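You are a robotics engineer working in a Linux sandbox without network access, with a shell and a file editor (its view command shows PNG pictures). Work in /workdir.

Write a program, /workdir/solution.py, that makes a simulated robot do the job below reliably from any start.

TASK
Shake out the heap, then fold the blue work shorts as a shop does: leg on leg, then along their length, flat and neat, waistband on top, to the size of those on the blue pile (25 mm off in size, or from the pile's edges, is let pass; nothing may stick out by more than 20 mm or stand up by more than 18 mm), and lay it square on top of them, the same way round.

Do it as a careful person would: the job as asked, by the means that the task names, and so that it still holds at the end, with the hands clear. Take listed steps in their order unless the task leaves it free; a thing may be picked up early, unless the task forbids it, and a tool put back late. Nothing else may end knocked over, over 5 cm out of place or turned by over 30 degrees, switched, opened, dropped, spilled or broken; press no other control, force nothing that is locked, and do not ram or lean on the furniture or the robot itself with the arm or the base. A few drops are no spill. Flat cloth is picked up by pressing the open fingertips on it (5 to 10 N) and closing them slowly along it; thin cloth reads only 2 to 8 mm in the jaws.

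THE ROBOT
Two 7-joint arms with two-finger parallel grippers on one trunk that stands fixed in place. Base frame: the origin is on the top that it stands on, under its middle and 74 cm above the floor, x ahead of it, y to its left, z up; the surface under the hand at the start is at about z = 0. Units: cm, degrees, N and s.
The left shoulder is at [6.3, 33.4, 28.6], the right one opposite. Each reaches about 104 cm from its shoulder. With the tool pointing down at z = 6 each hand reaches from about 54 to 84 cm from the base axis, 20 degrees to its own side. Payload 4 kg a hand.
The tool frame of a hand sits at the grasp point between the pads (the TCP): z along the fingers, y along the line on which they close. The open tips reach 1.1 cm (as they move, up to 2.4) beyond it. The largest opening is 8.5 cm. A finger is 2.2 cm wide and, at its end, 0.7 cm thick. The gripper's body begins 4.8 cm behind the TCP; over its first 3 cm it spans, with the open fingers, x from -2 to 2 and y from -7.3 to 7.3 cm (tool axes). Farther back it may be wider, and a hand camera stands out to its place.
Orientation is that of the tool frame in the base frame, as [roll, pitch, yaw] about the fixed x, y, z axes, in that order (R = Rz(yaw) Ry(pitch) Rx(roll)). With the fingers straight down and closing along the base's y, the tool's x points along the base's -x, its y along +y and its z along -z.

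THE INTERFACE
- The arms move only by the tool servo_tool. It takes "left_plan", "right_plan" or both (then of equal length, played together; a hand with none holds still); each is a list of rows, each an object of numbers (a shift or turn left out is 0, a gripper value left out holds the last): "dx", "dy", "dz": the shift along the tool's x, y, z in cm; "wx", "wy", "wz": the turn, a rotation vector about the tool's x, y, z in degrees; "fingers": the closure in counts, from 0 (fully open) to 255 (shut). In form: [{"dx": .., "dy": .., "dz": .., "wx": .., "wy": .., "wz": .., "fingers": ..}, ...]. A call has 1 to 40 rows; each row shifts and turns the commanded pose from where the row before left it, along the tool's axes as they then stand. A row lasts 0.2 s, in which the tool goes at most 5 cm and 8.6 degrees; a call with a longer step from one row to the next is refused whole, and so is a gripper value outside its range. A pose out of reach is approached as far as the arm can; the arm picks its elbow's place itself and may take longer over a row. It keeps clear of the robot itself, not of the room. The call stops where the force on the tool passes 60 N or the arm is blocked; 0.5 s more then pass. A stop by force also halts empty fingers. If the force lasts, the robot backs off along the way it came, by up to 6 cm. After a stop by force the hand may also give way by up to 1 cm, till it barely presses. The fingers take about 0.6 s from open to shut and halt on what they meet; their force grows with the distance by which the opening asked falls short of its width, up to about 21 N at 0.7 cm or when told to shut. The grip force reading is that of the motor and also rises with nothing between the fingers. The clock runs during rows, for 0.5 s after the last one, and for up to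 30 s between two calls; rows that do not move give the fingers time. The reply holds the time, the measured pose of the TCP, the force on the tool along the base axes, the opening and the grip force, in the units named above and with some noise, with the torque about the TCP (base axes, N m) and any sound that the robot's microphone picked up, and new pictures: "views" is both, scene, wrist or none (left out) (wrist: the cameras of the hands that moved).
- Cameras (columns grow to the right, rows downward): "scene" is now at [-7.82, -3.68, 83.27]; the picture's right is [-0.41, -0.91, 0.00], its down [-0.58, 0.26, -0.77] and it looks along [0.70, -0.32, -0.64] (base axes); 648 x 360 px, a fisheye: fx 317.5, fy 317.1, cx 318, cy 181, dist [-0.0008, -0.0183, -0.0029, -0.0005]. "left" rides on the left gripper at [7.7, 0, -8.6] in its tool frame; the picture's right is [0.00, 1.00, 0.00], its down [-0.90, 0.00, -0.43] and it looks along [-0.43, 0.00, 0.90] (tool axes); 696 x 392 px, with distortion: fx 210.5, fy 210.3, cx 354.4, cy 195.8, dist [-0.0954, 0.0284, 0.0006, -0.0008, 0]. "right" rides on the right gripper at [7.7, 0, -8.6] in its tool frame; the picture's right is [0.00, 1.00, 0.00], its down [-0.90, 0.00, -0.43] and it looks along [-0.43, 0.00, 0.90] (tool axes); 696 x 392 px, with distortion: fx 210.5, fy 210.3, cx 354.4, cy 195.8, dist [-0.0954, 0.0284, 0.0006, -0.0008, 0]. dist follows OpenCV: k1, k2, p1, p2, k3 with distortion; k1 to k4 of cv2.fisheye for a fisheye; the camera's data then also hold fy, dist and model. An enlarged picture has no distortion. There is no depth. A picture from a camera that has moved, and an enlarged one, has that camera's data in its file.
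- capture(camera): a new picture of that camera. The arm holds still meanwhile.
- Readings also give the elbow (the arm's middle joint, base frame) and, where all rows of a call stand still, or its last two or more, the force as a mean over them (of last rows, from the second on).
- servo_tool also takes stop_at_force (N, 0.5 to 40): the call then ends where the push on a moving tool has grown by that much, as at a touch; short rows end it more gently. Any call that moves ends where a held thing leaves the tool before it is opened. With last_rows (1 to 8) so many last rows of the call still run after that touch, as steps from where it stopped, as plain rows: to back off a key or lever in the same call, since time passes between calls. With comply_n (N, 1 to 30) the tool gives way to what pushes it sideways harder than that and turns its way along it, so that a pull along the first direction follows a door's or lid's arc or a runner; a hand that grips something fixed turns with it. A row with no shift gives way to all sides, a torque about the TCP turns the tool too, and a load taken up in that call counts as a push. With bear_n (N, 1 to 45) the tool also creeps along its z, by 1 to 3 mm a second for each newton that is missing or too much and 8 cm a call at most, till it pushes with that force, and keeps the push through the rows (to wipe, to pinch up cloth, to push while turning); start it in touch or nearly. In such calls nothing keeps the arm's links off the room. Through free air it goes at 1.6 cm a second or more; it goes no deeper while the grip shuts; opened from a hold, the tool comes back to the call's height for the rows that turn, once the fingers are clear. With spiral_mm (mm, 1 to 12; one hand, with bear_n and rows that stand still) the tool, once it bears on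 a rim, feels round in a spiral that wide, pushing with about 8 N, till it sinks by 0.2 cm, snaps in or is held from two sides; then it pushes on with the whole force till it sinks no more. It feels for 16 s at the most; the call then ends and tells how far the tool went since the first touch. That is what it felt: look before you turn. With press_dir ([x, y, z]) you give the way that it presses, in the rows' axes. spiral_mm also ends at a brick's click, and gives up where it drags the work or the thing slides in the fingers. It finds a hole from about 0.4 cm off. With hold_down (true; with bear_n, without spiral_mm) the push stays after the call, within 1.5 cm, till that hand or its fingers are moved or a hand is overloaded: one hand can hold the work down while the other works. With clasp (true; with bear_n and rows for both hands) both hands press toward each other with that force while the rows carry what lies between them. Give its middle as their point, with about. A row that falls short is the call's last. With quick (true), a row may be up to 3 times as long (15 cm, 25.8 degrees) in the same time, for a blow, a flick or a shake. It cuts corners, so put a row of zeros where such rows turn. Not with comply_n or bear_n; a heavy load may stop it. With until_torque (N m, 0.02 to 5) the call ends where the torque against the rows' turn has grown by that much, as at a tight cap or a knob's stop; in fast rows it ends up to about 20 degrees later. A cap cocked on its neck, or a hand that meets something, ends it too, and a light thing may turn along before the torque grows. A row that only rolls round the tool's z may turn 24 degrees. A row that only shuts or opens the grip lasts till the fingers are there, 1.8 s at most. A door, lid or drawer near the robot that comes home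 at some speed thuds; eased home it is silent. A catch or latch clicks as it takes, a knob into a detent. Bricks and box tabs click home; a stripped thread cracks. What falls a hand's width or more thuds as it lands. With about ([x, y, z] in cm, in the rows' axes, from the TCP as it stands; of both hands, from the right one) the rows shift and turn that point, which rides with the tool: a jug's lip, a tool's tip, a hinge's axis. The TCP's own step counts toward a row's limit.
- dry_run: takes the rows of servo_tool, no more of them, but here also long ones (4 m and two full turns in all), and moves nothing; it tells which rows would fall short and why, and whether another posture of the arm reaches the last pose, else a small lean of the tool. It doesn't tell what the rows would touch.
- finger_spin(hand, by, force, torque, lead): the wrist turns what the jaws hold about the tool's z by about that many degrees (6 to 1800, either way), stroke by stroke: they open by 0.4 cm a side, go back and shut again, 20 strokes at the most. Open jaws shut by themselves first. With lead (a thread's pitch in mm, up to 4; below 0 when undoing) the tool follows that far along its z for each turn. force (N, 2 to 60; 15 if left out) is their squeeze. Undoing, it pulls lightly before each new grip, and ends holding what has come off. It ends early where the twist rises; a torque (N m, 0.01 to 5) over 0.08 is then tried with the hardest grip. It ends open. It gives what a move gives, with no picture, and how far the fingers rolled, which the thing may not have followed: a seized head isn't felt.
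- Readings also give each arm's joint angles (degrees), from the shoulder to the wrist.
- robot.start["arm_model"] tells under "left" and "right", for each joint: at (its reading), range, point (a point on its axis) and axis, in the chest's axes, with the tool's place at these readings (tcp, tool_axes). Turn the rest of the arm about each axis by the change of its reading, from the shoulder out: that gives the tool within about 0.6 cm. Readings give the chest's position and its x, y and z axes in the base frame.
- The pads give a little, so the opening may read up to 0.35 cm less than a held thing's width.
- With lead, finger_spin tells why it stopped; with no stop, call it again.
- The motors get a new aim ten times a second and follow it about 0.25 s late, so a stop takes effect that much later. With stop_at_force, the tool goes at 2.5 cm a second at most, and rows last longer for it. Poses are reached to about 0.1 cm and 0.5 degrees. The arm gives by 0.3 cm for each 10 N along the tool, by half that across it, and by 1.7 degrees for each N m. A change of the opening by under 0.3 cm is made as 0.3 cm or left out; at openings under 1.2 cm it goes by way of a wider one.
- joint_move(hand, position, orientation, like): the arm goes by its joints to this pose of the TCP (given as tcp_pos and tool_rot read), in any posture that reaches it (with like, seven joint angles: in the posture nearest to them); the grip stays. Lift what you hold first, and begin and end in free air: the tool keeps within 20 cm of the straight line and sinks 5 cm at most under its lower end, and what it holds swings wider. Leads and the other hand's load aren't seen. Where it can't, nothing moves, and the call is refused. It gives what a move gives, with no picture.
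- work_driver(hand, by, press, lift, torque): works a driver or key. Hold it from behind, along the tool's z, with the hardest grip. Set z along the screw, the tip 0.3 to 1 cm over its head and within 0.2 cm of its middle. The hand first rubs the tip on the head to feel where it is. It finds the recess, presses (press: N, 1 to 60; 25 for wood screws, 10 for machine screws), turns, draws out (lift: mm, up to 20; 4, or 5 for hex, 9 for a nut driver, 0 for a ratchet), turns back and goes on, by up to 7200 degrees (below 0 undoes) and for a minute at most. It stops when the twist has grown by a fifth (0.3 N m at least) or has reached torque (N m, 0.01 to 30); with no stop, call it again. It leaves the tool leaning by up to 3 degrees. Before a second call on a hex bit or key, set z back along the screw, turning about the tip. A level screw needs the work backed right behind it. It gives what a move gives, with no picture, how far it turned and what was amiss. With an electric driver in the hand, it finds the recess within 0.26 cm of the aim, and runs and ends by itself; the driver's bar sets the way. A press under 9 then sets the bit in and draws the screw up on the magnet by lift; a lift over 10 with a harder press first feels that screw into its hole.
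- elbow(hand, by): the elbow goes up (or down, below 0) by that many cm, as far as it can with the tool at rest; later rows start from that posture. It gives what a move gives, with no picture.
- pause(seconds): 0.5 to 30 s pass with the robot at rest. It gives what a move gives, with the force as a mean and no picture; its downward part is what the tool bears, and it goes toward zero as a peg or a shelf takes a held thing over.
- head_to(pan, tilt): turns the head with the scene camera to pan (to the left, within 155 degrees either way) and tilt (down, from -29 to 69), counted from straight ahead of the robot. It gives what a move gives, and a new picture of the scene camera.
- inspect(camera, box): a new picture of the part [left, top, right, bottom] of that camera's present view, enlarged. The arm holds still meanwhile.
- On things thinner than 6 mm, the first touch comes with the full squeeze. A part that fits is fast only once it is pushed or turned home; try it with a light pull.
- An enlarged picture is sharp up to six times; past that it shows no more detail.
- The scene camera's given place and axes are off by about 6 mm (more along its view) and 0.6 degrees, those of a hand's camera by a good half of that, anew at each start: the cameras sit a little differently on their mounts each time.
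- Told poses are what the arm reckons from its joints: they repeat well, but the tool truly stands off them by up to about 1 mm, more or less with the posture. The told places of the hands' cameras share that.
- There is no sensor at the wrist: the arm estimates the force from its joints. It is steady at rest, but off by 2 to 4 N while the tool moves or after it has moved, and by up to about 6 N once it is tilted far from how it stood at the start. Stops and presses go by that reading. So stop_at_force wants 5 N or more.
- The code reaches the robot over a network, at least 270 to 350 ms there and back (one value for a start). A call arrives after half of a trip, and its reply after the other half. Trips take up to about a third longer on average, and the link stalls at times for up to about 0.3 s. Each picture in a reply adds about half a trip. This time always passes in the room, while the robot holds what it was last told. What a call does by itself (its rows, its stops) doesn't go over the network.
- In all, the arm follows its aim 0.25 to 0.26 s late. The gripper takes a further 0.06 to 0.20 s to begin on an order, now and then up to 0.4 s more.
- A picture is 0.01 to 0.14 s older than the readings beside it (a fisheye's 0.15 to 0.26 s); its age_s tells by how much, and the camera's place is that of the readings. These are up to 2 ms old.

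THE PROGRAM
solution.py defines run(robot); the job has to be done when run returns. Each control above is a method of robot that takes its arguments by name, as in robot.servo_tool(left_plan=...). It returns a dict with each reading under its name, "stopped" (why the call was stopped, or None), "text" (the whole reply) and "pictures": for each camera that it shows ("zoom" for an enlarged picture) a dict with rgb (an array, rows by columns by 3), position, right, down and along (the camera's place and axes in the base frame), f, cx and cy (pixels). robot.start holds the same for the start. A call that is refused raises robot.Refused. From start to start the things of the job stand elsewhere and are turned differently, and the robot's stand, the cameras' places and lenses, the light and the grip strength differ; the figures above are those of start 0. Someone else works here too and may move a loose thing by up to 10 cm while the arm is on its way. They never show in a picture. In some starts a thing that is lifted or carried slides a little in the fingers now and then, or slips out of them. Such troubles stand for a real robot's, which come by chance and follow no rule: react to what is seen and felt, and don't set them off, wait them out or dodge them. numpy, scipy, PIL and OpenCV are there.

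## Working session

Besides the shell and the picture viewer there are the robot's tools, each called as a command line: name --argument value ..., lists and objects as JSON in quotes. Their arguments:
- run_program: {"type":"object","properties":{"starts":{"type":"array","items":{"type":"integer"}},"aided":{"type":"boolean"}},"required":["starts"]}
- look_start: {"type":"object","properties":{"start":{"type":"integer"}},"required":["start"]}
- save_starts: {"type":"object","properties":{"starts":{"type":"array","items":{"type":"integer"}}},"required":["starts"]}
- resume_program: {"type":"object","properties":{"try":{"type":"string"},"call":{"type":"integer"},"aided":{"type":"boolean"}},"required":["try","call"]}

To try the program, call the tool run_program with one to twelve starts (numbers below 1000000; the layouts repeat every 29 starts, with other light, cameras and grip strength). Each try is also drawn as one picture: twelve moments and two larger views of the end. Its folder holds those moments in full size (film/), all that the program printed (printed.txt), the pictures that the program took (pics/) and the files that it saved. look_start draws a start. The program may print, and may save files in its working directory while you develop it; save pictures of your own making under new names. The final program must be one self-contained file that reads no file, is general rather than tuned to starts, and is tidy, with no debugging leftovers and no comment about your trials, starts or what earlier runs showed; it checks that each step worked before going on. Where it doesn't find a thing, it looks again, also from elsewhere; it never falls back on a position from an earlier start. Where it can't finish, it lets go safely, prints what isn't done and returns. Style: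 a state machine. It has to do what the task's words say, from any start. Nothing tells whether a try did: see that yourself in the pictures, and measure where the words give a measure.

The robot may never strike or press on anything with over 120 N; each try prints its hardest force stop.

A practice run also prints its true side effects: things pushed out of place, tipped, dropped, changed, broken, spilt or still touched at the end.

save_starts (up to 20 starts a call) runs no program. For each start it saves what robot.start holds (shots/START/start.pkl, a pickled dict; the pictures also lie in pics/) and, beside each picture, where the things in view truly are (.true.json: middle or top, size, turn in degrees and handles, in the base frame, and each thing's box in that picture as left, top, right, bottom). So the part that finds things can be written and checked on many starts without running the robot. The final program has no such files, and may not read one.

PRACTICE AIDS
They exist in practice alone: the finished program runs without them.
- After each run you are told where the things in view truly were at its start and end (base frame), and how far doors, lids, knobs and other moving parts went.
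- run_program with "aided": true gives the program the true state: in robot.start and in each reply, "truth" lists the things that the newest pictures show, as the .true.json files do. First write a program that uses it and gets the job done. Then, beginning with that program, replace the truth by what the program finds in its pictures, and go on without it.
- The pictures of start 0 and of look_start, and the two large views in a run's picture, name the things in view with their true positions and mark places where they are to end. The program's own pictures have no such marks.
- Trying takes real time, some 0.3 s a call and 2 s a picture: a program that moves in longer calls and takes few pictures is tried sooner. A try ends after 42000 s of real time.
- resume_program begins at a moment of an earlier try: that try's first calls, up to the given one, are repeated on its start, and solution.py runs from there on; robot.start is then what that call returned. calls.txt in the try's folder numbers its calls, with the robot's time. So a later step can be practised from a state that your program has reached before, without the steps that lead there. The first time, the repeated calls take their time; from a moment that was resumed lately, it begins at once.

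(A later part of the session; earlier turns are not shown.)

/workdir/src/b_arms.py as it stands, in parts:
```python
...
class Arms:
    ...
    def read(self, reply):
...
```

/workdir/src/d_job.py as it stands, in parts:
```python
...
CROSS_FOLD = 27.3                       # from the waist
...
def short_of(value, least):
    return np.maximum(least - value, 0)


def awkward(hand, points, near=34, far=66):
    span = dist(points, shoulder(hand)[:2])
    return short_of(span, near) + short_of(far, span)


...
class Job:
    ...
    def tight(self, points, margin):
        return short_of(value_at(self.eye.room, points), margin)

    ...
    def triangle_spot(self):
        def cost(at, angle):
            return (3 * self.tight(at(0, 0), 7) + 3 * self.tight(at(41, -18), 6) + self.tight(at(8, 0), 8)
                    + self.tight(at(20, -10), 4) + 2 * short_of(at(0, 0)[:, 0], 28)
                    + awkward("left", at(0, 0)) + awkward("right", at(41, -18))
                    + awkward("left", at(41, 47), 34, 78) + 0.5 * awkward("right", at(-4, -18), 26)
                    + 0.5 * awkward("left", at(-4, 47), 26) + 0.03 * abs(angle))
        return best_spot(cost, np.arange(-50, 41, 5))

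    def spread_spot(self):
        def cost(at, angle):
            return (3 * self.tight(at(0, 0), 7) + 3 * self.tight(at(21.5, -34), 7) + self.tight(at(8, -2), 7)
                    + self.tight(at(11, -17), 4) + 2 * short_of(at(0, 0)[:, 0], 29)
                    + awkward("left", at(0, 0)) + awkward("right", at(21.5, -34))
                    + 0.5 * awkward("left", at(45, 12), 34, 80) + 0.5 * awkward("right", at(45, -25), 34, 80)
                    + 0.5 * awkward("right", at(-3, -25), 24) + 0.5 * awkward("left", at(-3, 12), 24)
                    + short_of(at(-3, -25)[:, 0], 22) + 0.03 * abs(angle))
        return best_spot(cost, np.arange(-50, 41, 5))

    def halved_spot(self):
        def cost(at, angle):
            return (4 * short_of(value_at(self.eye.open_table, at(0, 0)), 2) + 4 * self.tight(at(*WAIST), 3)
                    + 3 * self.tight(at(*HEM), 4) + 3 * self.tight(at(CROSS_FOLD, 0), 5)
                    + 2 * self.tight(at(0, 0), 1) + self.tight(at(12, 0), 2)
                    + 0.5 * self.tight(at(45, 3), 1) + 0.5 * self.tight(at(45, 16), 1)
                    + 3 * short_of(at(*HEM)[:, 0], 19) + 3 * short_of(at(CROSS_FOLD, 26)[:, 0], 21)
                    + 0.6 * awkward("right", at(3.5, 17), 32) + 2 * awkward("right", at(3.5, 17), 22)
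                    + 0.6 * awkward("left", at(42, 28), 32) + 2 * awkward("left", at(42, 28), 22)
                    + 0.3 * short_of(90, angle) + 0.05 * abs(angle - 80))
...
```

```bash
cd /workdir; cat src/z_dev.py src/variants.py dev/build.sh dev/mock.py
```

```text
# ---- development hooks
import os, time, traceback
_D = {'n': 0, 't0': time.time(), 'truth': None, 'f': None}
def log(*a):
    _D['f'] = _D['f'] or open('log.txt', 'w'); _D['f'].write(' '.join(map(str, a)) + '\n'); _D['f'].flush()
def seen_truth(reply):
    for t in reply.get('truth') or []:
        if t['name'] == 'blue work shorts': _D['truth'] = t
def note(tag):
    L = _D['job'].arms.reply; P = _D['job'].arms.poses
    log(tag, 't', L['time'], 'cpu', round(time.time() - _D['t0']), *[f"| {h[0]} {P[h].round(1).tolist()} F{np.round(L[h+'_ft_force']).astype(int).tolist()} w{L[h+'_width']}" for h in HANDS])
def tell():
    t = _D['truth']
    if t: log('   T', t['own_corners'], 'neck', t['neck'], 'top', t['top_z'], 'open', t['lies_open'], 'box', [c[:2] for c in t['corners']])
def show(tag, view, mask, pts=(), grips=None, poly=None, z=0.5):
    _D['n'] += 1; p = view.picture; S = 2
    G = cv2.resize(GRID.astype('f4'), None, fx=S, fy=S, interpolation=cv2.INTER_LINEAR)
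    im, ok = sample(p, p['rgb'], lifted(G, z)); im = np.clip(im * (125 / np.median(im[ok])), 0, 255).astype('u1')
    c = lambda q: tuple(int(v) for v in cell(q) * S + 0.5)
    if mask is not None:
        cv2.drawContours(im, [k * S for k in cv2.findContours(mask.astype('u1'), 0, 1)[0]], -1, (0, 200, 0), 1)
    for q in pts: cv2.circle(im, c(q), 4, (255, 0, 255), 1)
    for q, yaw in (grips or {}).values():
        for s in (1, -1):
            m = q + s * 2.5 * heading(yaw + 90); cv2.line(im, c(m - 1.1 * heading(yaw)), c(m + 1.1 * heading(yaw)), (255, 255, 255), 2)
    if poly is not None: cv2.polylines(im, [np.array([c(q) for q in poly])], True, (255, 80, 80), 1)
    if _D['truth']:
        for i, q in enumerate(_D['truth']['own_corners']): cv2.circle(im, c(q[:2]), 2, (255, 0, 0) if i < 2 else (255, 255, 0), -1)
    m = mask if mask is not None and mask.any() else filled(poly)
    mid = (GRID[m].min(0) + GRID[m].max(0)) / 2; x, y = c(mid); H = 280 if tag != 'final' else 200
    im = cv2.copyMakeBorder(im, H, H, H, H, 0)[y:y + 2 * H, x:x + 2 * H]
    cv2.imwrite('v%02d_%s.jpg' % (_D['n'], tag), im[..., ::-1]); note('show ' + tag); tell()
def side_look(job, tag):
    a = job.arms; mid = (a.poses['left'][:3] + a.poses['right'][:3]) / 2 - [0, 0, 12]
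    p = job.eye.enlarged(mid + 24 * np.r_[np.eye(3), -np.eye(3)]); _D['n'] += 1
    cv2.imwrite('v%02d_%s.jpg' % (_D['n'], tag), p['rgb'][..., ::-1]); note(tag); tell()
def final_look(job):
    c, a = job.eye.pile; v = job.eye.around([c], 27, z=4.5)
    show('final', v, None, poly=placed([(-15.85, -13.9), (15.85, -13.9), (15.85, 13.9), (-15.85, 13.9)], c, a), z=4.5)
    t = _D['truth']
    if t:
        log('FINAL own', local(np.array(t['own_corners'] + [t['neck']])[:, :2], c, a).round(1).tolist(), 'z', [q[2] for q in t['own_corners']], 'top', t['top_z'])
        log('FINAL box', local(np.array(t['corners'])[:, :2], c, a).round(1).tolist())
    h = 'right'; spot = placed((-30, 0), c, a); yaw = a
    job.arms.move({h: eased(h, np.r_[spot, 10, yaw, 50 * heading(yaw)])}, fingers=0)
    p = job.robot.capture(camera=h)['pictures'][h]; _D['n'] += 1
    cv2.imwrite('v%02d_side.jpg' % _D['n'], p['rgb'][..., ::-1]); job.arms.withdraw([h])
VAR = {}
def begin(job):
    _D['job'] = job; st = int(os.getcwd().split('start')[-1]); job.random = np.random.default_rng(st)
    VAR.update(VARIANTS.get(st, VARIANTS['*'])); log('VAR', VAR)
_run = run
def run(robot):
    try: _run(robot)
    except Exception: log(traceback.format_exc()); raise
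def V(swaps, press, look, case, op, force, wipe): return dict(swaps=swaps, press=press, look=look, case=case, open=op, force=force, wipe=wipe)
VARIANTS = {'*': V(0,1,1,1,5,7,0),
 1: V(0,1,1,1,5,7,0), 2: V(1,1,1,1,5,7,1), 3: V(0,0,1,2,5,7,0), 4: V(1,0,1,1,7,10,0), 6: V(0,1,0,2,7,10,0), 7: V(1,1,0,1,7,7,1),
 13: V(1,1,1,2,5,10,1), 14: V(0,1,0,1,5,10,1), 15: V(1,1,0,1,4,10,0), 24: V(1,1,1,1,6,7,0), 12: V(1,1,0,2,5,7,0), 20: V(0,1,1,1,5,7,1)}
cd /workdir; cat src/a_geo.py src/b_arms.py src/c_eye.py src/d_job.py src/z_dev.py src/variants.py > solution.py; python3 -m py_compile solution.py
"""Kinematic stand-in: checks row limits, reach and code paths with drawn pictures."""
import sys,os,pickle,glob,inspect as I; sys.path.insert(0,'/workdir/dev'); import cam
st=int(sys.argv[1]); d=f'/tmp/mock_start{st}'; os.makedirs(d,exist_ok=True); os.chdir(d)
for f in glob.glob('*.jpg'): os.remove(f)
exec(open('/workdir/solution.py').read())
TB=pickle.load(open('/workdir/dev/tables.pkl','rb'))[st%29]; PL=pickle.load(open('/workdir/dev/piles.pkl','rb'))[st%29]
wide=cam.load(sorted(glob.glob(f'/workdir/runs/0[01]*_start{st%29}/pics/005_scene.png'))[-1])
S={'poly':None}; _bs=best_spot
def best_spot(cost,angles):
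    o,a=_bs(cost,angles); who=I.stack()[1].function
    shape={'tail_spot':[(0,0),(8,5),(40,8),(40,-8),(8,-5)],'triangle_spot':[(0,0),(41,-18),(41,47),(20,25)],
           'spread_spot':[(0,0),(21.5,-34),(45,-28),(45,14),(25,10)],'halved_spot':HALVED}.get(who)
    if shape is not None: S['poly']=placed(shape,o,a)
    return o,a
class Refused(Exception): pass
class Robot:
    Refused=Refused
    def __init__(s):
        s.p={h:np.array([40.,30*SIDE[h],30]) for h in HANDS}; s.R={h:DOWN.copy() for h in HANDS}; s.w=dict.fromkeys(HANDS,8.5); s.t=0; s.start=s.rep(); s.taut=iter([65]+[38]*20)
    def rep(s,**k):
        r={'time':round(s.t,1),'stopped':None,'pictures':{},**k}
        for h in HANDS:
            r[h+'_tcp_pos']=s.p[h].tolist(); r[h+'_tool_rot']=Rotation.from_matrix(s.R[h]).as_euler('xyz',degrees=True).tolist(); r[h+'_width']=s.w[h]; r[h+'_ft_force']=[0,0,0]; r[h+'_joint angles']=[]
            w=s.p[h]-31*s.R[h][:,2]-shoulder(h); D=np.linalg.norm(w); e=np.arctan2(w[2],np.hypot(*w[:2]))+np.arccos(np.clip((42.1**2+D*D-31.4**2)/(2*42.1*D),-1,1))
            r[h+'_elbow']=shoulder(h)+42.1*np.r_[np.cos(e)*unit(w[:2]),np.sin(e)]
        return r
    def servo_tool(s,left_plan=None,right_plan=None,quick=False,stop_at_force=None,**k):
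        P={h:p for h,p in (('left',left_plan),('right',right_plan)) if p}; n={len(p) for p in P.values()}; assert len(n)==1 and 1<=min(n)<=40,n
        lim=next(s.taut) if stop_at_force else 999; worst=0; gap=99
        for i in range(min(n)):
            for h,p in P.items():
                r=p[i]; dd=np.array([r.get(x,0) for x in ('dx','dy','dz')]); w=np.array([r.get(x,0) for x in ('wx','wy','wz')]); m=3 if quick else 1
                assert np.linalg.norm(dd)<=5*m and np.linalg.norm(w)<=8.6*m,(i,h,dd,w)
                s.p[h]=s.p[h]+s.R[h]@dd; s.R[h]=s.R[h]@Rotation.from_rotvec(w,degrees=True).as_matrix()
                if 'fingers' in r: assert 0<=r['fingers']<=255; s.w[h]=max(0.8,8.5*(1-r['fingers']/255))
                a=s.R[h][:,2]; worst=max(worst,float(strain(h,s.p[h]+TIP*a,np.degrees(np.arccos(np.clip(-a[2],-1,1)))*unit(a[:2]))))
            s.t+=0.2
            A=Arms.__new__(Arms); A.reply=s.rep(); pts={h:[(x,r) for a,b,r in A.limbs([h]) for x in np.linspace(a,b,6)] for h in HANDS}
            gap=min(gap,min(dist(x,y)-r-q for x,r in pts['left'] for y,q in pts['right']))
            if dist(s.p['left'],s.p['right'])>lim: break
        if worst>1 or gap<4: log('  MOCK strain %.1f gap %.1f'%(worst,gap),[f.function for f in I.stack()[2:5]],s.p['left'].round(),s.p['right'].round())
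        s.t+=0.9; return s.rep()
    def joint_move(s,hand,position,orientation,like=None):
        s.p[hand]=np.array(position); s.R[hand]=Rotation.from_euler('xyz',orientation,degrees=True).as_matrix(); s.t+=6; return s.rep()
    def draw(s,p):
        im=np.full(p['rgb'].shape,(120,100,80),'u1')
        def poly(P,z,c):
            uv,ok=project(p,lifted(outline(np.asarray(P,float),1),z)); cv2.fillPoly(im,[np.round(np.clip(uv,-2000,2000)*8).astype('i4')],c,shift=3)
        poly(TB,0,(200,150,90)); poly(placed(FOLDED,PL[:2],PL[2]),3.2,(80,85,100))
        poly(S['poly'] if S['poly'] is not None else placed([(-38,-9),(-25,-9),(-22,10),(-40,8)],PL[:2],PL[2]),0.5,(80,85,100)); return dict(p,rgb=im)
    def head_to(s,pan,tilt): return s.rep(pictures={'scene':s.draw(wide)})
    def capture(s,camera):
        if camera=='scene': return s.rep(pictures={camera:s.draw(wide)})
        R=s.R[camera]; p=dict(rgb=np.zeros((392,696,3),'u1'),position=s.p[camera]+R@[7.7,0,-8.6],right=R@[0,1,0],down=R@[-.9,0,-.43],along=R@[-.43,0,.9],f=210,cx=348,cy=196)
        return s.rep(pictures={camera:s.draw(p)})
    def inspect(s,camera,box):
        assert box[2]>box[0] and box[3]>box[1]
        r=cam.ray(wide,[[(box[0]+box[2])/2,(box[1]+box[3])/2],[box[0],box[1]]]); a=r[0]; rt=unit(np.cross(wide['down'],a))
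        p=dict(rgb=np.zeros((648,648,3),'u1'),position=np.array(wide['position']),along=a,right=rt,down=np.cross(a,rt),f=324*317/(max(box[2]-box[0],box[3]-box[1])/2),cx=324,cy=324)
        return {'pictures':{'zoom':s.draw(p)}}
run(Robot()); print(st,open('log.txt').read() if len(sys.argv)>2 else ''.join(l for l in open('log.txt') if l.startswith(('spot','  MOCK','SETB','Trace'))))
```

```bash
cd /workdir; python3 - <<'E'
import re
p='src/d_job.py'; s=open(p).read()
s=s.replace("""+ 0.5 * awkward("left", at(-4, 47), 26) + 0.03 * abs(angle))""","""+ 0.5 * awkward("left", at(-4, 47), 26) + 0.03 * abs(angle)
                    + 0.7 * short_of(at(0, 0)[:, 1], -12))""")
s=s.replace("""+ short_of(at(-3, -25)[:, 0], 22) + 0.03 * abs(angle))""","""+ short_of(at(-3, -25)[:, 0], 22) + 0.03 * abs(angle)
                    + 0.7 * short_of(at(0, 0)[:, 1], -12))""")
s=s.replace("""+ 2 * self.tight(at(0, 0), 1) + self.tight(at(12, 0), 2)
""","""+ 2 * self.tight(at(0, 0), 1) + self.tight(at(12, 0), 2)
                    + 3 * self.tight(at(CROSS_FOLD, 26), 5) + self.tight(at(15, 21), 3) + self.tight(at(30, 14), 8)
                    + awkward("right", at(CROSS_FOLD, 2), 24, 68) + awkward("left", at(CROSS_FOLD, 25), 24, 68)
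""")
open(p,'w').write(s)
E
sh dev/build.sh; for s in 1 2 3 4 6 13 14 15 24 12 20 0 9 19; do python3 dev/mock.py $s 2>&1 | cut -c1-170; done
```

```text
1 spot [ 47. -12.] -75 0.0
spot [ 41. -18.] 75 0.0
spot [29. -6.] -10 4.1
  MOCK strain 1.4 gap 51.2 ['move', 'withdraw', 'take_seam'] [34. 50. 35.] [ 34. -50.  35.]
spot [ 29. -10.] 25 0.8
spot [ 55. -36.] 90 8.5
  MOCK strain 0.0 gap 3.0 ['move', 'pinch', 'fold_across'] [30. -9.  3.] [53. -9.  3.]
  MOCK strain 0.0 gap -1.4 ['move', 'fold_across', 'run'] [30. -9. 35.] [53. -9. 35.]
  MOCK strain 0.0 gap 0.4 ['move', 'fold_across', 'run'] [59. 32.  8.] [65. 10.  8.]
  MOCK strain 1.7 gap 6.8 ['move', 'withdraw', 'fold_across'] [34. 50. 35.] [ 34. -50.  35.]

2 spot [ 47. -12.] -75 0.0
spot [ 41. -18.] 75 0.0
spot [28.  5.] 0 0.1
spot [31.  2.] 0 0.0
  MOCK strain 2.8 gap 26.7 ['move', 'spread', 'run'] [77. 14. 14.] [ 77. -23.  14.]
spot [31.  2.] 0 0.0
  MOCK strain 2.8 gap 26.7 ['move', 'spread', 'run'] [77. 14. 14.] [ 77. -23.  14.]
spot [ 55. -37.] 85 2.5
  MOCK strain 0.0 gap 3.2 ['move', 'pinch', 'fold_across'] [33. -8.  3.] [ 55. -10.   3.]
  MOCK strain 0.0 gap -0.3 ['move', 'fold_across', 'run'] [33. -8. 35.] [ 55. -10.  35.]
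  MOCK strain 0.0 gap 1.5 ['move', 'fold_across', 'run'] [67. 35.  8.] [71. 12.  7.]
  MOCK strain 5.5 gap 8.0 ['move', 'fold_across', 'run'] [73. 36.  8.] [77. 13.  7.]
  MOCK strain 6.9 gap 8.0 ['move', 'withdraw', 'fold_across'] [34. 50. 35.] [ 34. -50.  35.]

3 spot [ 47. -12.] -75 0.0
spot [ 41. -18.] 75 0.0
spot [28.  5.] 0 0.1
spot [32.  1.] 0 0.0
  MOCK strain 2.3 gap 26.8 ['move', 'spread', 'run'] [78. 13. 14.] [ 78. -24.  14.]
spot [ 57. -38.] 85 0.2
  MOCK strain 0.0 gap 0.7 ['move', 'pinch', 'fold_across'] [36. -9.  3.] [ 56. -10.   3.]
  MOCK strain 0.0 gap 3.0 ['gather', 'pinch', 'fold_across'] [36. -9.  3.] [ 56. -10.   3.]
  MOCK strain 0.0 gap -3.7 ['move', 'fold_across', 'run'] [38. -9. 35.] [ 54. -10.  35.]
  MOCK strain 0.0 gap -2.5 ['move', 'fold_across', 'run'] [73. 32.  8.] [73. 15.  7.]

4 spot [ 47. -12.] -75 0.0
spot [ 41. -18.] 75 0.0
spot [35. -7.] -10 1.7
  MOCK strain 1.4 gap 50.7 ['move', 'withdraw', 'take_seam'] [34. 50. 35.] [ 34. -50.  35.]
spot [29. -9.] 20 0.6
spot [29. -9.] 20 0.6
spot [ 55. -38.] 90 5.5
  MOCK strain 0.0 gap 2.8 ['move', 'pinch', 'fold_across'] [ 30. -11.   3.] [ 53. -11.   3.]
  MOCK strain 0.0 gap -2.0 ['move', 'fold_across', 'run'] [ 30. -11.  35.] [ 53. -11.  35.]
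  MOCK strain 0.0 gap -0.6 ['move', 'fold_across', 'run'] [65. 27.  8.] [65.  5.  8.]
  MOCK strain 1.7 gap 6.4 ['move', 'withdraw', 'fold_across'] [34. 50. 35.] [ 34. -50.  35.]

6 spot [ 47. -12.] -75 0.0
spot [ 41. -18.] 75 0.0
spot [35. -6.] -10 1.5
  MOCK strain 1.4 gap 50.7 ['move', 'withdraw', 'take_seam'] [34. 50. 35.] [ 34. -50.  35.]
spot [29. -6.] 15 0.4
  MOCK strain 1.3 gap 25.2 ['move', 'spread', 'run'] [70. 18. 14.] [ 79. -18.  14.]
spot [ 55. -38.] 90 4.1
  MOCK strain 0.0 gap -0.4 ['move', 'pinch', 'fold_across'] [ 33. -11.   3.] [ 50. -11.   3.]
  MOCK strain 0.0 gap 2.4 ['gather', 'pinch', 'fold_across'] [ 33. -11.   3.] [ 50. -11.   3.]
  MOCK strain 0.0 gap -6.0 ['move', 'fold_across', 'run'] [ 35. -11.  35.] [ 48. -11.  35.]
  MOCK strain 0.0 gap -5.0 ['move', 'fold_across', 'run'] [66. 23.  8.] [67. 11.  8.]
  MOCK strain 0.0 gap 2.2 ['fold_across', 'run', 'run'] [66. 23.  8.] [67. 11.  8.]
  MOCK strain 1.5 gap 2.2 ['move', 'withdraw', 'fold_across'] [34. 50. 35.] [ 34. -50.  35.]

13 spot [ 47. -12.] -75 0.0
spot [ 41. -18.] 75 0.0
spot [32. -4.] -15 2.7
  MOCK strain 1.1 gap 50.6 ['move', 'withdraw', 'take_seam'] [34. 50. 35.] [ 34. -50.  35.]
spot [29. -4.] 10 0.3
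  MOCK strain 2.3 gap 25.4 ['move', 'spread', 'run'] [72. 16. 14.] [ 78. -21.  14.]
spot [29. -4.] 10 0.3
  MOCK strain 2.3 gap 25.4 ['move', 'spread', 'run'] [72. 16. 14.] [ 78. -21.  14.]
spot [ 55. -38.] 90 5.9
  MOCK strain 0.0 gap 0.9 ['move', 'pinch', 'fold_across'] [ 32. -11.   3.] [ 51. -11.   3.]
  MOCK strain 0.0 gap 3.6 ['gather', 'pinch', 'fold_across'] [ 32. -11.   3.] [ 51. -11.   3.]
  MOCK strain 0.0 gap -4.5 ['move', 'fold_across', 'run'] [ 33. -11.  35.] [ 50. -11.  35.]
  MOCK strain 0.0 gap -3.6 ['move', 'fold_across', 'run'] [58. 25.  8.] [57.  9.  8.]
  MOCK strain 2.7 gap 4.0 ['move', 'withdraw', 'fold_across'] [34. 50. 35.] [ 34. -50.  35.]

14 spot [ 47. -12.] -75 0.0
spot [ 41. -18.] 75 0.0
spot [34. -3.] -10 1.0
  MOCK strain 1.1 gap 50.5 ['move', 'withdraw', 'take_seam'] [34. 50. 35.] [ 34. -50.  35.]
spot [30. -1.] 5 0.2
  MOCK strain 2.8 gap 26.4 ['move', 'spread', 'run'] [75. 15. 14.] [ 78. -22.  14.]
spot [ 56. -37.] 90 2.4
  MOCK strain 0.0 gap 2.6 ['move', 'pinch', 'fold_across'] [ 31. -10.   3.] [ 54. -10.   3.]
  MOCK strain 0.0 gap -1.8 ['move', 'fold_across', 'run'] [ 31. -10.  35.] [ 54. -10.  35.]
  MOCK strain 0.0 gap -0.2 ['move', 'fold_across', 'run'] [64. 35.  8.] [68. 12.  8.]
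  MOCK strain 5.4 gap 7.5 ['move', 'fold_across', 'run'] [69. 36.  8.] [74. 14.  8.]
  MOCK strain 6.9 gap 7.5 ['move', 'withdraw', 'fold_across'] [34. 50. 35.] [ 34. -50.  35.]

15 spot [ 47. -12.] -75 0.0
spot [ 41. -18.] 75 0.0
spot [31.  2.] -5 0.2
  MOCK strain 1.4 gap 49.9 ['move', 'withdraw', 'take_seam'] [34. 50. 35.] [ 34. -50.  35.]
spot [32.  0.] 0 0.0
  MOCK strain 2.6 gap 26.8 ['move', 'spread', 'run'] [78. 12. 14.] [ 78. -25.  14.]
spot [32.  0.] 0 0.0
  MOCK strain 2.6 gap 26.8 ['move', 'spread', 'run'] [78. 12. 14.] [ 78. -25.  14.]
spot [ 55. -39.] 85 1.0
  MOCK strain 0.0 gap 3.0 ['move', 'pinch', 'fold_across'] [ 32. -10.   3.] [ 55. -12.   3.]
  MOCK strain 0.0 gap -0.9 ['move', 'fold_across', 'run'] [ 32. -10.  35.] [ 55. -12.  35.]
  MOCK strain 0.0 gap -1.4 ['move', 'fold_across', 'run'] [75. 29.  8.] [69.  6.  8.]
  MOCK strain 1.7 gap 7.7 ['move', 'withdraw', 'fold_across'] [34. 50. 35.] [ 34. -50.  35.]

24 spot [ 47. -12.] -75 0.0
spot [ 41. -18.] 75 0.0
spot [34. -5.] -10 1.5
  MOCK strain 1.6 gap 50.7 ['move', 'withdraw', 'take_seam'] [34. 50. 35.] [ 34. -50.  35.]
spot [29. -2.] 10 0.3
  MOCK strain 2.2 gap 25.6 ['move', 'spread', 'run'] [72. 18. 14.] [ 78. -19.  14.]
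spot [29. -2.] 10 0.3
  MOCK strain 2.2 gap 25.6 ['move', 'spread', 'run'] [72. 18. 14.] [ 78. -19.  14.]
spot [ 55. -36.] 90 3.5
  MOCK strain 0.0 gap 3.0 ['move', 'pinch', 'fold_across'] [30. -9.  3.] [53. -9.  3.]
  MOCK strain 0.0 gap -1.4 ['move', 'fold_across', 'run'] [30. -9. 35.] [53. -9. 35.]
  MOCK strain 0.0 gap 0.4 ['move', 'fold_across', 'run'] [61. 35.  8.] [68. 13.  8.]
  MOCK strain 1.1 gap 7.4 ['move', 'withdraw', 'fold_across'] [34. 50. 35.] [ 34. -50.  35.]

12 spot [41. 18.] -75 0.0
spot [46. 12.] 75 1.7
spot [27.  4.] -30 5.9
  MOCK strain 1.3 gap 36.5 ['stretch', 'hang_taut', 'take_seam'] [56. 39. 56.] [ 23. -19.  56.]
  MOCK strain 1.1 gap 42.1 ['move', 'hang_taut', 'take_seam'] [56. 39. 56.] [ 23. -18.  56.]
  MOCK strain 1.1 gap 42.0 ['shake', 'hang_taut', 'take_seam'] [56. 39. 56.] [ 23. -18.  56.]
  MOCK strain 1.4 gap 46.9 ['move', 'withdraw', 'take_seam'] [34. 50. 35.] [ 34. -50.  35.]
spot [30.  7.] -10 0.8
  MOCK strain 3.4 gap 26.4 ['move', 'spread', 'run'] [77. 11. 14.] [ 71. -26.  14.]
spot [30.  7.] -10 0.8
  MOCK strain 3.4 gap 26.4 ['move', 'spread', 'run'] [77. 11. 14.] [ 71. -26.  14.]
spot [ 31. -15.] 55 5.9
  MOCK strain 0.0 gap -1.9 ['move', 'fold_across', 'run'] [ 74. -11.   7.] [ 63. -22.   8.]
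  MOCK strain 1.2 gap 4.7 ['move', 'withdraw', 'fold_across'] [34. 50. 35.] [ 34. -50.  35.]

20 spot [34.  4.] -75 0.0
spot [41.  3.] 75 0.5
spot [28.  7.] -45 12.0
  MOCK strain 4.5 gap 31.0 ['stretch', 'hang_taut', 'take_seam'] [65. 33. 56.] [ 18. -14.  56.]
SETBACK a corner isn't where it should be
spot [34.  4.] -75 0.0
spot [41.  3.] 75 0.5
spot [28.  7.] -45 12.0
  MOCK strain 1.3 gap 36.2 ['move', 'withdraw', 'take_seam'] [34. 50. 35.] [ 34. -50.  35.]
SETBACK a corner isn't where it should be

0 spot [36.  2.] -75 0.0
spot [40.  2.] 75 0.0
spot [28. -2.] -25 5.6
  MOCK strain 1.9 gap 41.7 ['stretch', 'hang_taut', 'take_seam'] [54. 35. 56.] [ 26. -25.  56.]
  MOCK strain 1.4 gap 46.8 ['move', 'hang_taut', 'take_seam'] [53. 35. 56.] [ 26. -24.  56.]
  MOCK strain 1.4 gap 46.8 ['shake', 'hang_taut', 'take_seam'] [53. 35. 56.] [ 26. -24.  56.]
  MOCK strain 1.1 gap 49.2 ['move', 'withdraw', 'take_seam'] [34. 50. 35.] [ 34. -50.  35.]
spot [ 33. -11.] 0 0.0
  MOCK strain 2.8 gap 27.5 ['move', 'spread', 'run'] [78.  1. 14.] [ 79. -36.  14.]
spot [ 37. -21.] 55 2.0
  MOCK strain 1.4 gap 26.9 ['unpinch', 'lay_seam_down', 'lay_halved'] [39. 31.  3.] [24. -9.  3.]
  MOCK strain 0.0 gap 0.1 ['move', 'fold_across', 'run'] [ 82. -12.   7.] [ 71. -32.   8.]

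9 spot [41. -3.] -75 0.0
spot [34. -7.] 75 0.0
spot [28.  4.] -35 6.8
  MOCK strain 3.1 gap 35.3 ['stretch', 'hang_taut', 'take_seam'] [60. 36. 56.] [ 22. -18.  56.]
  MOCK strain 1.3 gap 41.0 ['move', 'hang_taut', 'take_seam'] [59. 36. 56.] [ 22. -18.  56.]
  MOCK strain 1.3 gap 41.0 ['shake', 'hang_taut', 'take_seam'] [59. 36. 56.] [ 22. -18.  56.]
  MOCK strain 1.1 gap 46.1 ['move', 'withdraw', 'take_seam'] [34. 50. 35.] [ 34. -50.  35.]
spot [ 33. -12.] 0 0.0
  MOCK strain 2.6 gap 27.6 ['move', 'spread', 'run'] [78.  0. 14.] [ 79. -37.  14.]
spot [ 51. -28.] 75 0.6
  MOCK strain 0.0 gap -3.7 ['move', 'fold_across', 'run'] [ 86. -24.   6.] [ 71. -41.   8.]

19 spot [ 32. -11.] 75 0.0
spot [35. -8.] 75 0.0
spot [24. 31.] -50 28.4
  MOCK strain 5.9 gap 12.3 ['stretch', 'hang_taut', 'take_seam'] [63. 54. 56.] [13. 11. 56.]
spot [40. 35.] -30 0.9
spot [ 37. -16.] 55 1.2
  MOCK strain 0.0 gap 2.7 ['move', 'fold_across', 'run'] [30. 75.  8.] [45. 57.  6.]
```

run_program --starts '[1,2,3,4,6,7,13,14,15,24,12,20]' --aided true

```text
start 1: the program ran to its end; ended at 113 s after 41 calls; force stops 0; side effects: work shorts on the floor; picture: runs/013_start1/film.png
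truly, at the start (base frame, cm): blue work shorts middle [51.6, -17.5, 3.2], its own corners (two of the hem, then the upper outer ends) [[47.2, -13.1, 0.1], [48.0, -24.2, 0.1], [45.5, -25.6, 2.6], [43.0, -12.3, 0.5]], the middle of its top edge [49.8, -25.9, 4.5], 20% lying open; folded blue work shorts middle [50.1, 20.1, 2.4], turned 105.0 degrees; folded blue work shorts middle [52.0, 19.7, 0.8], turned 102.0 degrees
truly, at the end (base frame, cm): blue work shorts middle [81.6, -21.8, -71.4], its own corners (two of the hem, then the upper outer ends) [[74.2, -22.7, -73.9], [98.7, -14.2, -73.8], [97.5, -18.2, -73.6], [84.5, -16.4, -73.9]], the middle of its top edge [89.3, -18.7, -73.9], 20% lying open

start 2: the program ran to its end; ended at 210 s after 69 calls; force stops 0; side effects: work shorts is still touched; picture: runs/013_start2/film.png
truly, at the start (base frame, cm): blue work shorts middle [60.0, -19.2, 3.2], its own corners (two of the hem, then the upper outer ends) [[54.3, -16.6, 0.1], [58.9, -26.7, 0.1], [57.1, -28.9, 2.6], [50.1, -17.3, 0.5]], the middle of its top edge [61.2, -27.7, 4.5], 19% lying open; folded blue work shorts middle [57.2, 22.9, 2.4], turned 102.0 degrees; folded blue work shorts middle [58.9, 22.6, 0.8], turned 100.0 degrees
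truly, at the end (base frame, cm): blue work shorts middle [38.5, 23.5, 51.1], its own corners (two of the hem, then the upper outer ends) [[35.6, -7.4, 54.3], [40.0, 41.7, 34.3], [33.9, 43.1, 50.7], [35.3, 27.7, 42.2]], the middle of its top edge [36.6, 39.7, 56.5], 18% lying open

start 3: the program ran to its end; ended at 247 s after 83 calls; force stops 0; side effects: work shorts is still touched; picture: runs/013_start3/film.png
truly, at the start (base frame, cm): blue work shorts middle [61.5, -17.7, 3.2], its own corners (two of the hem, then the upper outer ends) [[55.7, -15.4, 0.1], [61.0, -25.2, 0.1], [59.3, -27.5, 2.6], [51.5, -16.5, 0.5]], the middle of its top edge [63.4, -26.1, 4.5], 20% lying open; folded blue work shorts middle [61.6, 25.4, 2.4], turned 93.0 degrees; folded blue work shorts middle [63.5, 25.6, 0.8], turned 90.0 degrees
truly, at the end (base frame, cm): blue work shorts middle [66.9, -10.4, 3.7], its own corners (two of the hem, then the upper outer ends) [[77.4, 14.4, 9.9], [33.4, -10.2, 2.0], [64.6, -8.6, 0.1], [74.8, -21.3, 15.5]], the middle of its top edge [80.7, -14.6, 2.7], 48% lying open; folded blue work shorts middle [61.6, 25.4, 2.4], turned 93.0 degrees; folded blue work shorts middle [63.5, 25.6, 0.8], turned 90.0 degrees

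start 4: the program ran to its end; ended at 219 s after 69 calls; force stops 0; side effects: work shorts is still touched; picture: runs/013_start4/film.png
truly, at the start (base frame, cm): blue work shorts middle [67.2, -17.1, 3.2], its own corners (two of the hem, then the upper outer ends) [[61.6, -14.3, 0.1], [65.9, -24.6, 0.1], [64.1, -26.7, 2.6], [57.3, -15.0, 0.5]], the middle of its top edge [68.3, -25.6, 4.5], 19% lying open; folded blue work shorts middle [53.0, 17.5, 2.4], turned 92.0 degrees; folded blue work shorts middle [54.9, 17.8, 0.8], turned 89.0 degrees
truly, at the end (base frame, cm): blue work shorts middle [63.6, 1.6, 5.8], its own corners (two of the hem, then the upper outer ends) [[80.2, -16.8, 13.1], [42.1, -16.7, 0.4], [43.0, 18.7, 4.3], [64.2, 18.3, 11.9]], the middle of its top edge [59.4, 21.9, 4.6], 50% lying open; folded blue work shorts middle [53.0, 17.5, 2.4], turned 92.0 degrees; folded blue work shorts middle [54.9, 17.8, 0.8], turned 89.0 degrees

start 6: the program ran to its end; ended at 102 s after 34 calls; force stops 0; side effects: work shorts is still touched; picture: runs/013_start6/film.png
truly, at the start (base frame, cm): blue work shorts middle [67.2, -19.8, 3.2], its own corners (two of the hem, then the upper outer ends) [[61.5, -17.3, 0.1], [66.4, -27.3, 0.1], [64.7, -29.6, 2.6], [57.3, -18.2, 0.5]], the middle of its top edge [68.8, -28.2, 4.5], 19% lying open; folded blue work shorts middle [54.7, 18.7, 2.4], turned 93.0 degrees; folded blue work shorts middle [56.6, 18.9, 0.8], turned 90.0 degrees
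truly, at the end (base frame, cm): blue work shorts middle [56.2, -43.5, 13.6], its own corners (two of the hem, then the upper outer ends) [[44.4, -32.9, 0.4], [57.7, -45.9, 3.3], [55.7, -47.4, 6.8], [59.6, -44.2, 7.2]], the middle of its top edge [53.0, -46.6, 21.0], 16% lying open

start 7: the program ran to its end; ended at 230 s after 79 calls; force stops 0; side effects: work shorts is still touched; picture: runs/013_start7/film.png
truly, at the start (base frame, cm): blue work shorts middle [70.1, -16.7, 3.2], its own corners (two of the hem, then the upper outer ends) [[65.7, -12.3, 0.1], [66.5, -23.4, 0.1], [64.0, -24.8, 2.6], [61.5, -11.5, 0.5]], the middle of its top edge [68.3, -25.2, 4.5], 19% lying open; folded blue work shorts middle [55.9, 19.2, 2.4], turned 93.0 degrees; folded blue work shorts middle [57.8, 19.3, 0.8], turned 91.0 degrees
truly, at the end (base frame, cm): blue work shorts middle [65.7, -7.2, 4.2], its own corners (two of the hem, then the upper outer ends) [[72.2, 18.2, 10.9], [32.4, -7.7, 1.2], [67.4, -11.5, 0.1], [77.5, -18.6, 11.6]], the middle of its top edge [72.4, -9.4, 0.1], 46% lying open; folded blue work shorts middle [55.9, 19.2, 2.4], turned 93.0 degrees; folded blue work shorts middle [57.8, 19.3, 0.8], turned 91.0 degrees

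start 13: the program ran to its end; ended at 225 s after 73 calls; force stops 0; side effects: work shorts is still touched; picture: runs/013_start13/film.png
truly, at the start (base frame, cm): blue work shorts middle [53.5, -19.4, 3.2], its own corners (two of the hem, then the upper outer ends) [[49.5, -14.6, 0.1], [49.3, -25.8, 0.1], [46.7, -27.0, 2.6], [45.4, -13.5, 0.5]], the middle of its top edge [51.0, -27.7, 4.5], 19% lying open; folded blue work shorts middle [46.0, 19.9, 2.4], turned 86.0 degrees; folded blue work shorts middle [48.0, 19.5, 0.8], turned 84.0 degrees
truly, at the end (base frame, cm): blue work shorts middle [66.0, 8.8, -2.6], its own corners (two of the hem, then the upper outer ends) [[74.7, 0.9, -31.3], [38.3, -0.3, 0.2], [61.9, 19.5, 1.7], [67.4, 11.4, 0.5]], the middle of its top edge [61.5, 19.6, 2.5], 41% lying open; folded blue work shorts middle [48.0, 19.5, 0.8], turned 84.0 degrees; folded blue work shorts middle [46.0, 19.9, 2.4], turned 86.0 degrees

start 14: the program ran to its end; ended at 133 s after 42 calls; force stops 0; side effects: work shorts is still touched; picture: runs/013_start14/film.png
truly, at the start (base frame, cm): blue work shorts middle [66.6, -17.3, 3.2], its own corners (two of the hem, then the upper outer ends) [[63.2, -12.0, 0.1], [61.7, -23.0, 0.1], [59.0, -24.0, 2.6], [59.2, -10.4, 0.5]], the middle of its top edge [63.2, -25.1, 4.5], 20% lying open; folded blue work shorts middle [54.0, 23.3, 2.4], turned 102.0 degrees; folded blue work shorts middle [55.6, 23.0, 0.8], turned 100.0 degrees
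truly, at the end (base frame, cm): blue work shorts middle [42.6, -6.2, 42.1], its own corners (two of the hem, then the upper outer ends) [[43.3, 13.6, 18.1], [41.6, -23.4, 20.3], [37.6, -19.4, 62.5], [37.8, 6.2, 61.4]], the middle of its top edge [39.6, -5.7, 62.5], 15% lying open

start 15: the program ran to its end; ended at 60 s after 22 calls; force stops 0; side effects: work shorts on the floor; picture: runs/013_start15/film.png
truly, at the start (base frame, cm): blue work shorts middle [61.5, -17.3, 3.2], its own corners (two of the hem, then the upper outer ends) [[55.8, -14.7, 0.1], [60.4, -24.9, 0.1], [58.6, -27.1, 2.6], [51.6, -15.5, 0.5]], the middle of its top edge [62.8, -25.8, 4.5], 19% lying open; folded blue work shorts middle [60.7, 22.0, 2.4], turned 77.0 degrees; folded blue work shorts middle [61.9, 20.7, 0.8], turned 74.0 degrees
truly, at the end (base frame, cm): blue work shorts middle [59.3, -48.2, -72.1], its own corners (two of the hem, then the upper outer ends) [[45.9, -65.0, -72.9], [74.3, -63.7, -72.0], [63.3, -21.2, -73.7], [54.5, -48.8, -73.9]], the middle of its top edge [59.8, -34.7, -73.9], 37% lying open

start 24: the program ran to its end; ended at 141 s after 46 calls; force stops 0; side effects: work shorts is still touched; picture: runs/013_start24/film.png
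truly, at the start (base frame, cm): blue work shorts middle [61.5, -19.3, 3.2], its own corners (two of the hem, then the upper outer ends) [[56.7, -15.3, 0.1], [58.6, -26.3, 0.1], [56.3, -27.9, 2.6], [52.4, -14.9, 0.4]], the middle of its top edge [60.6, -27.8, 4.5], 20% lying open; folded blue work shorts middle [52.5, 22.5, 2.4], turned 108.0 degrees; folded blue work shorts middle [54.7, 22.1, 0.8], turned 106.0 degrees
truly, at the end (base frame, cm): blue work shorts middle [68.0, -8.6, 4.1], its own corners (two of the hem, then the upper outer ends) [[34.4, -12.5, 0.4], [71.5, 18.0, 8.7], [73.3, -17.7, 14.7], [65.9, -9.9, 0.1]], the middle of its top edge [81.3, -12.4, 3.7], 48% lying open; folded blue work shorts middle [52.5, 22.5, 2.4], turned 108.0 degrees; folded blue work shorts middle [54.7, 22.1, 0.8], turned 106.0 degrees

start 12: the program ran to its end; ended at 223 s after 65 calls; force stops 0; side effects: work shorts is still touched; picture: runs/013_start12/film.png
truly, at the start (base frame, cm): blue work shorts middle [38.2, -41.3, 3.2], its own corners (two of the hem, then the upper outer ends) [[36.8, -35.2, 0.1], [31.6, -45.0, 0.1], [28.8, -44.9, 2.6], [33.7, -32.3, 0.5]], the middle of its top edge [32.2, -47.5, 4.5], 20% lying open; folded blue work shorts middle [61.8, -6.7, 2.4], turned 43.0 degrees; folded blue work shorts middle [63.1, -8.2, 0.8], turned 40.0 degrees
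truly, at the end (base frame, cm): blue work shorts middle [41.0, -7.0, 45.3], its own corners (two of the hem, then the upper outer ends) [[34.6, 11.2, 56.4], [39.5, -4.6, 9.4], [43.5, -0.1, 38.6], [36.5, -16.3, 62.7]], the middle of its top edge [41.6, -7.1, 56.2], 14% lying open

start 20: the program ran to its end; ended at 132 s after 38 calls; force stops 0; side effects: none; picture: runs/013_start20/film.png
truly, at the start (base frame, cm): blue work shorts middle [33.4, -51.7, 3.2], its own corners (two of the hem, then the upper outer ends) [[32.0, -45.6, 0.1], [26.8, -55.5, 0.1], [24.0, -55.4, 2.6], [28.8, -42.7, 0.5]], the middle of its top edge [27.4, -57.9, 4.5], 19% lying open; folded blue work shorts middle [58.6, -15.7, 2.4], turned 47.0 degrees; folded blue work shorts middle [60.2, -16.8, 0.8], turned 44.0 degrees
truly, at the end (base frame, cm): blue work shorts middle [54.5, -14.2, 1.6], its own corners (two of the hem, then the upper outer ends) [[73.7, -5.7, -17.8], [34.2, 0.4, 1.5], [44.7, -38.0, 3.0], [42.3, -7.9, 5.2]], the middle of its top edge [43.2, -26.1, 3.7], 45% lying open
```

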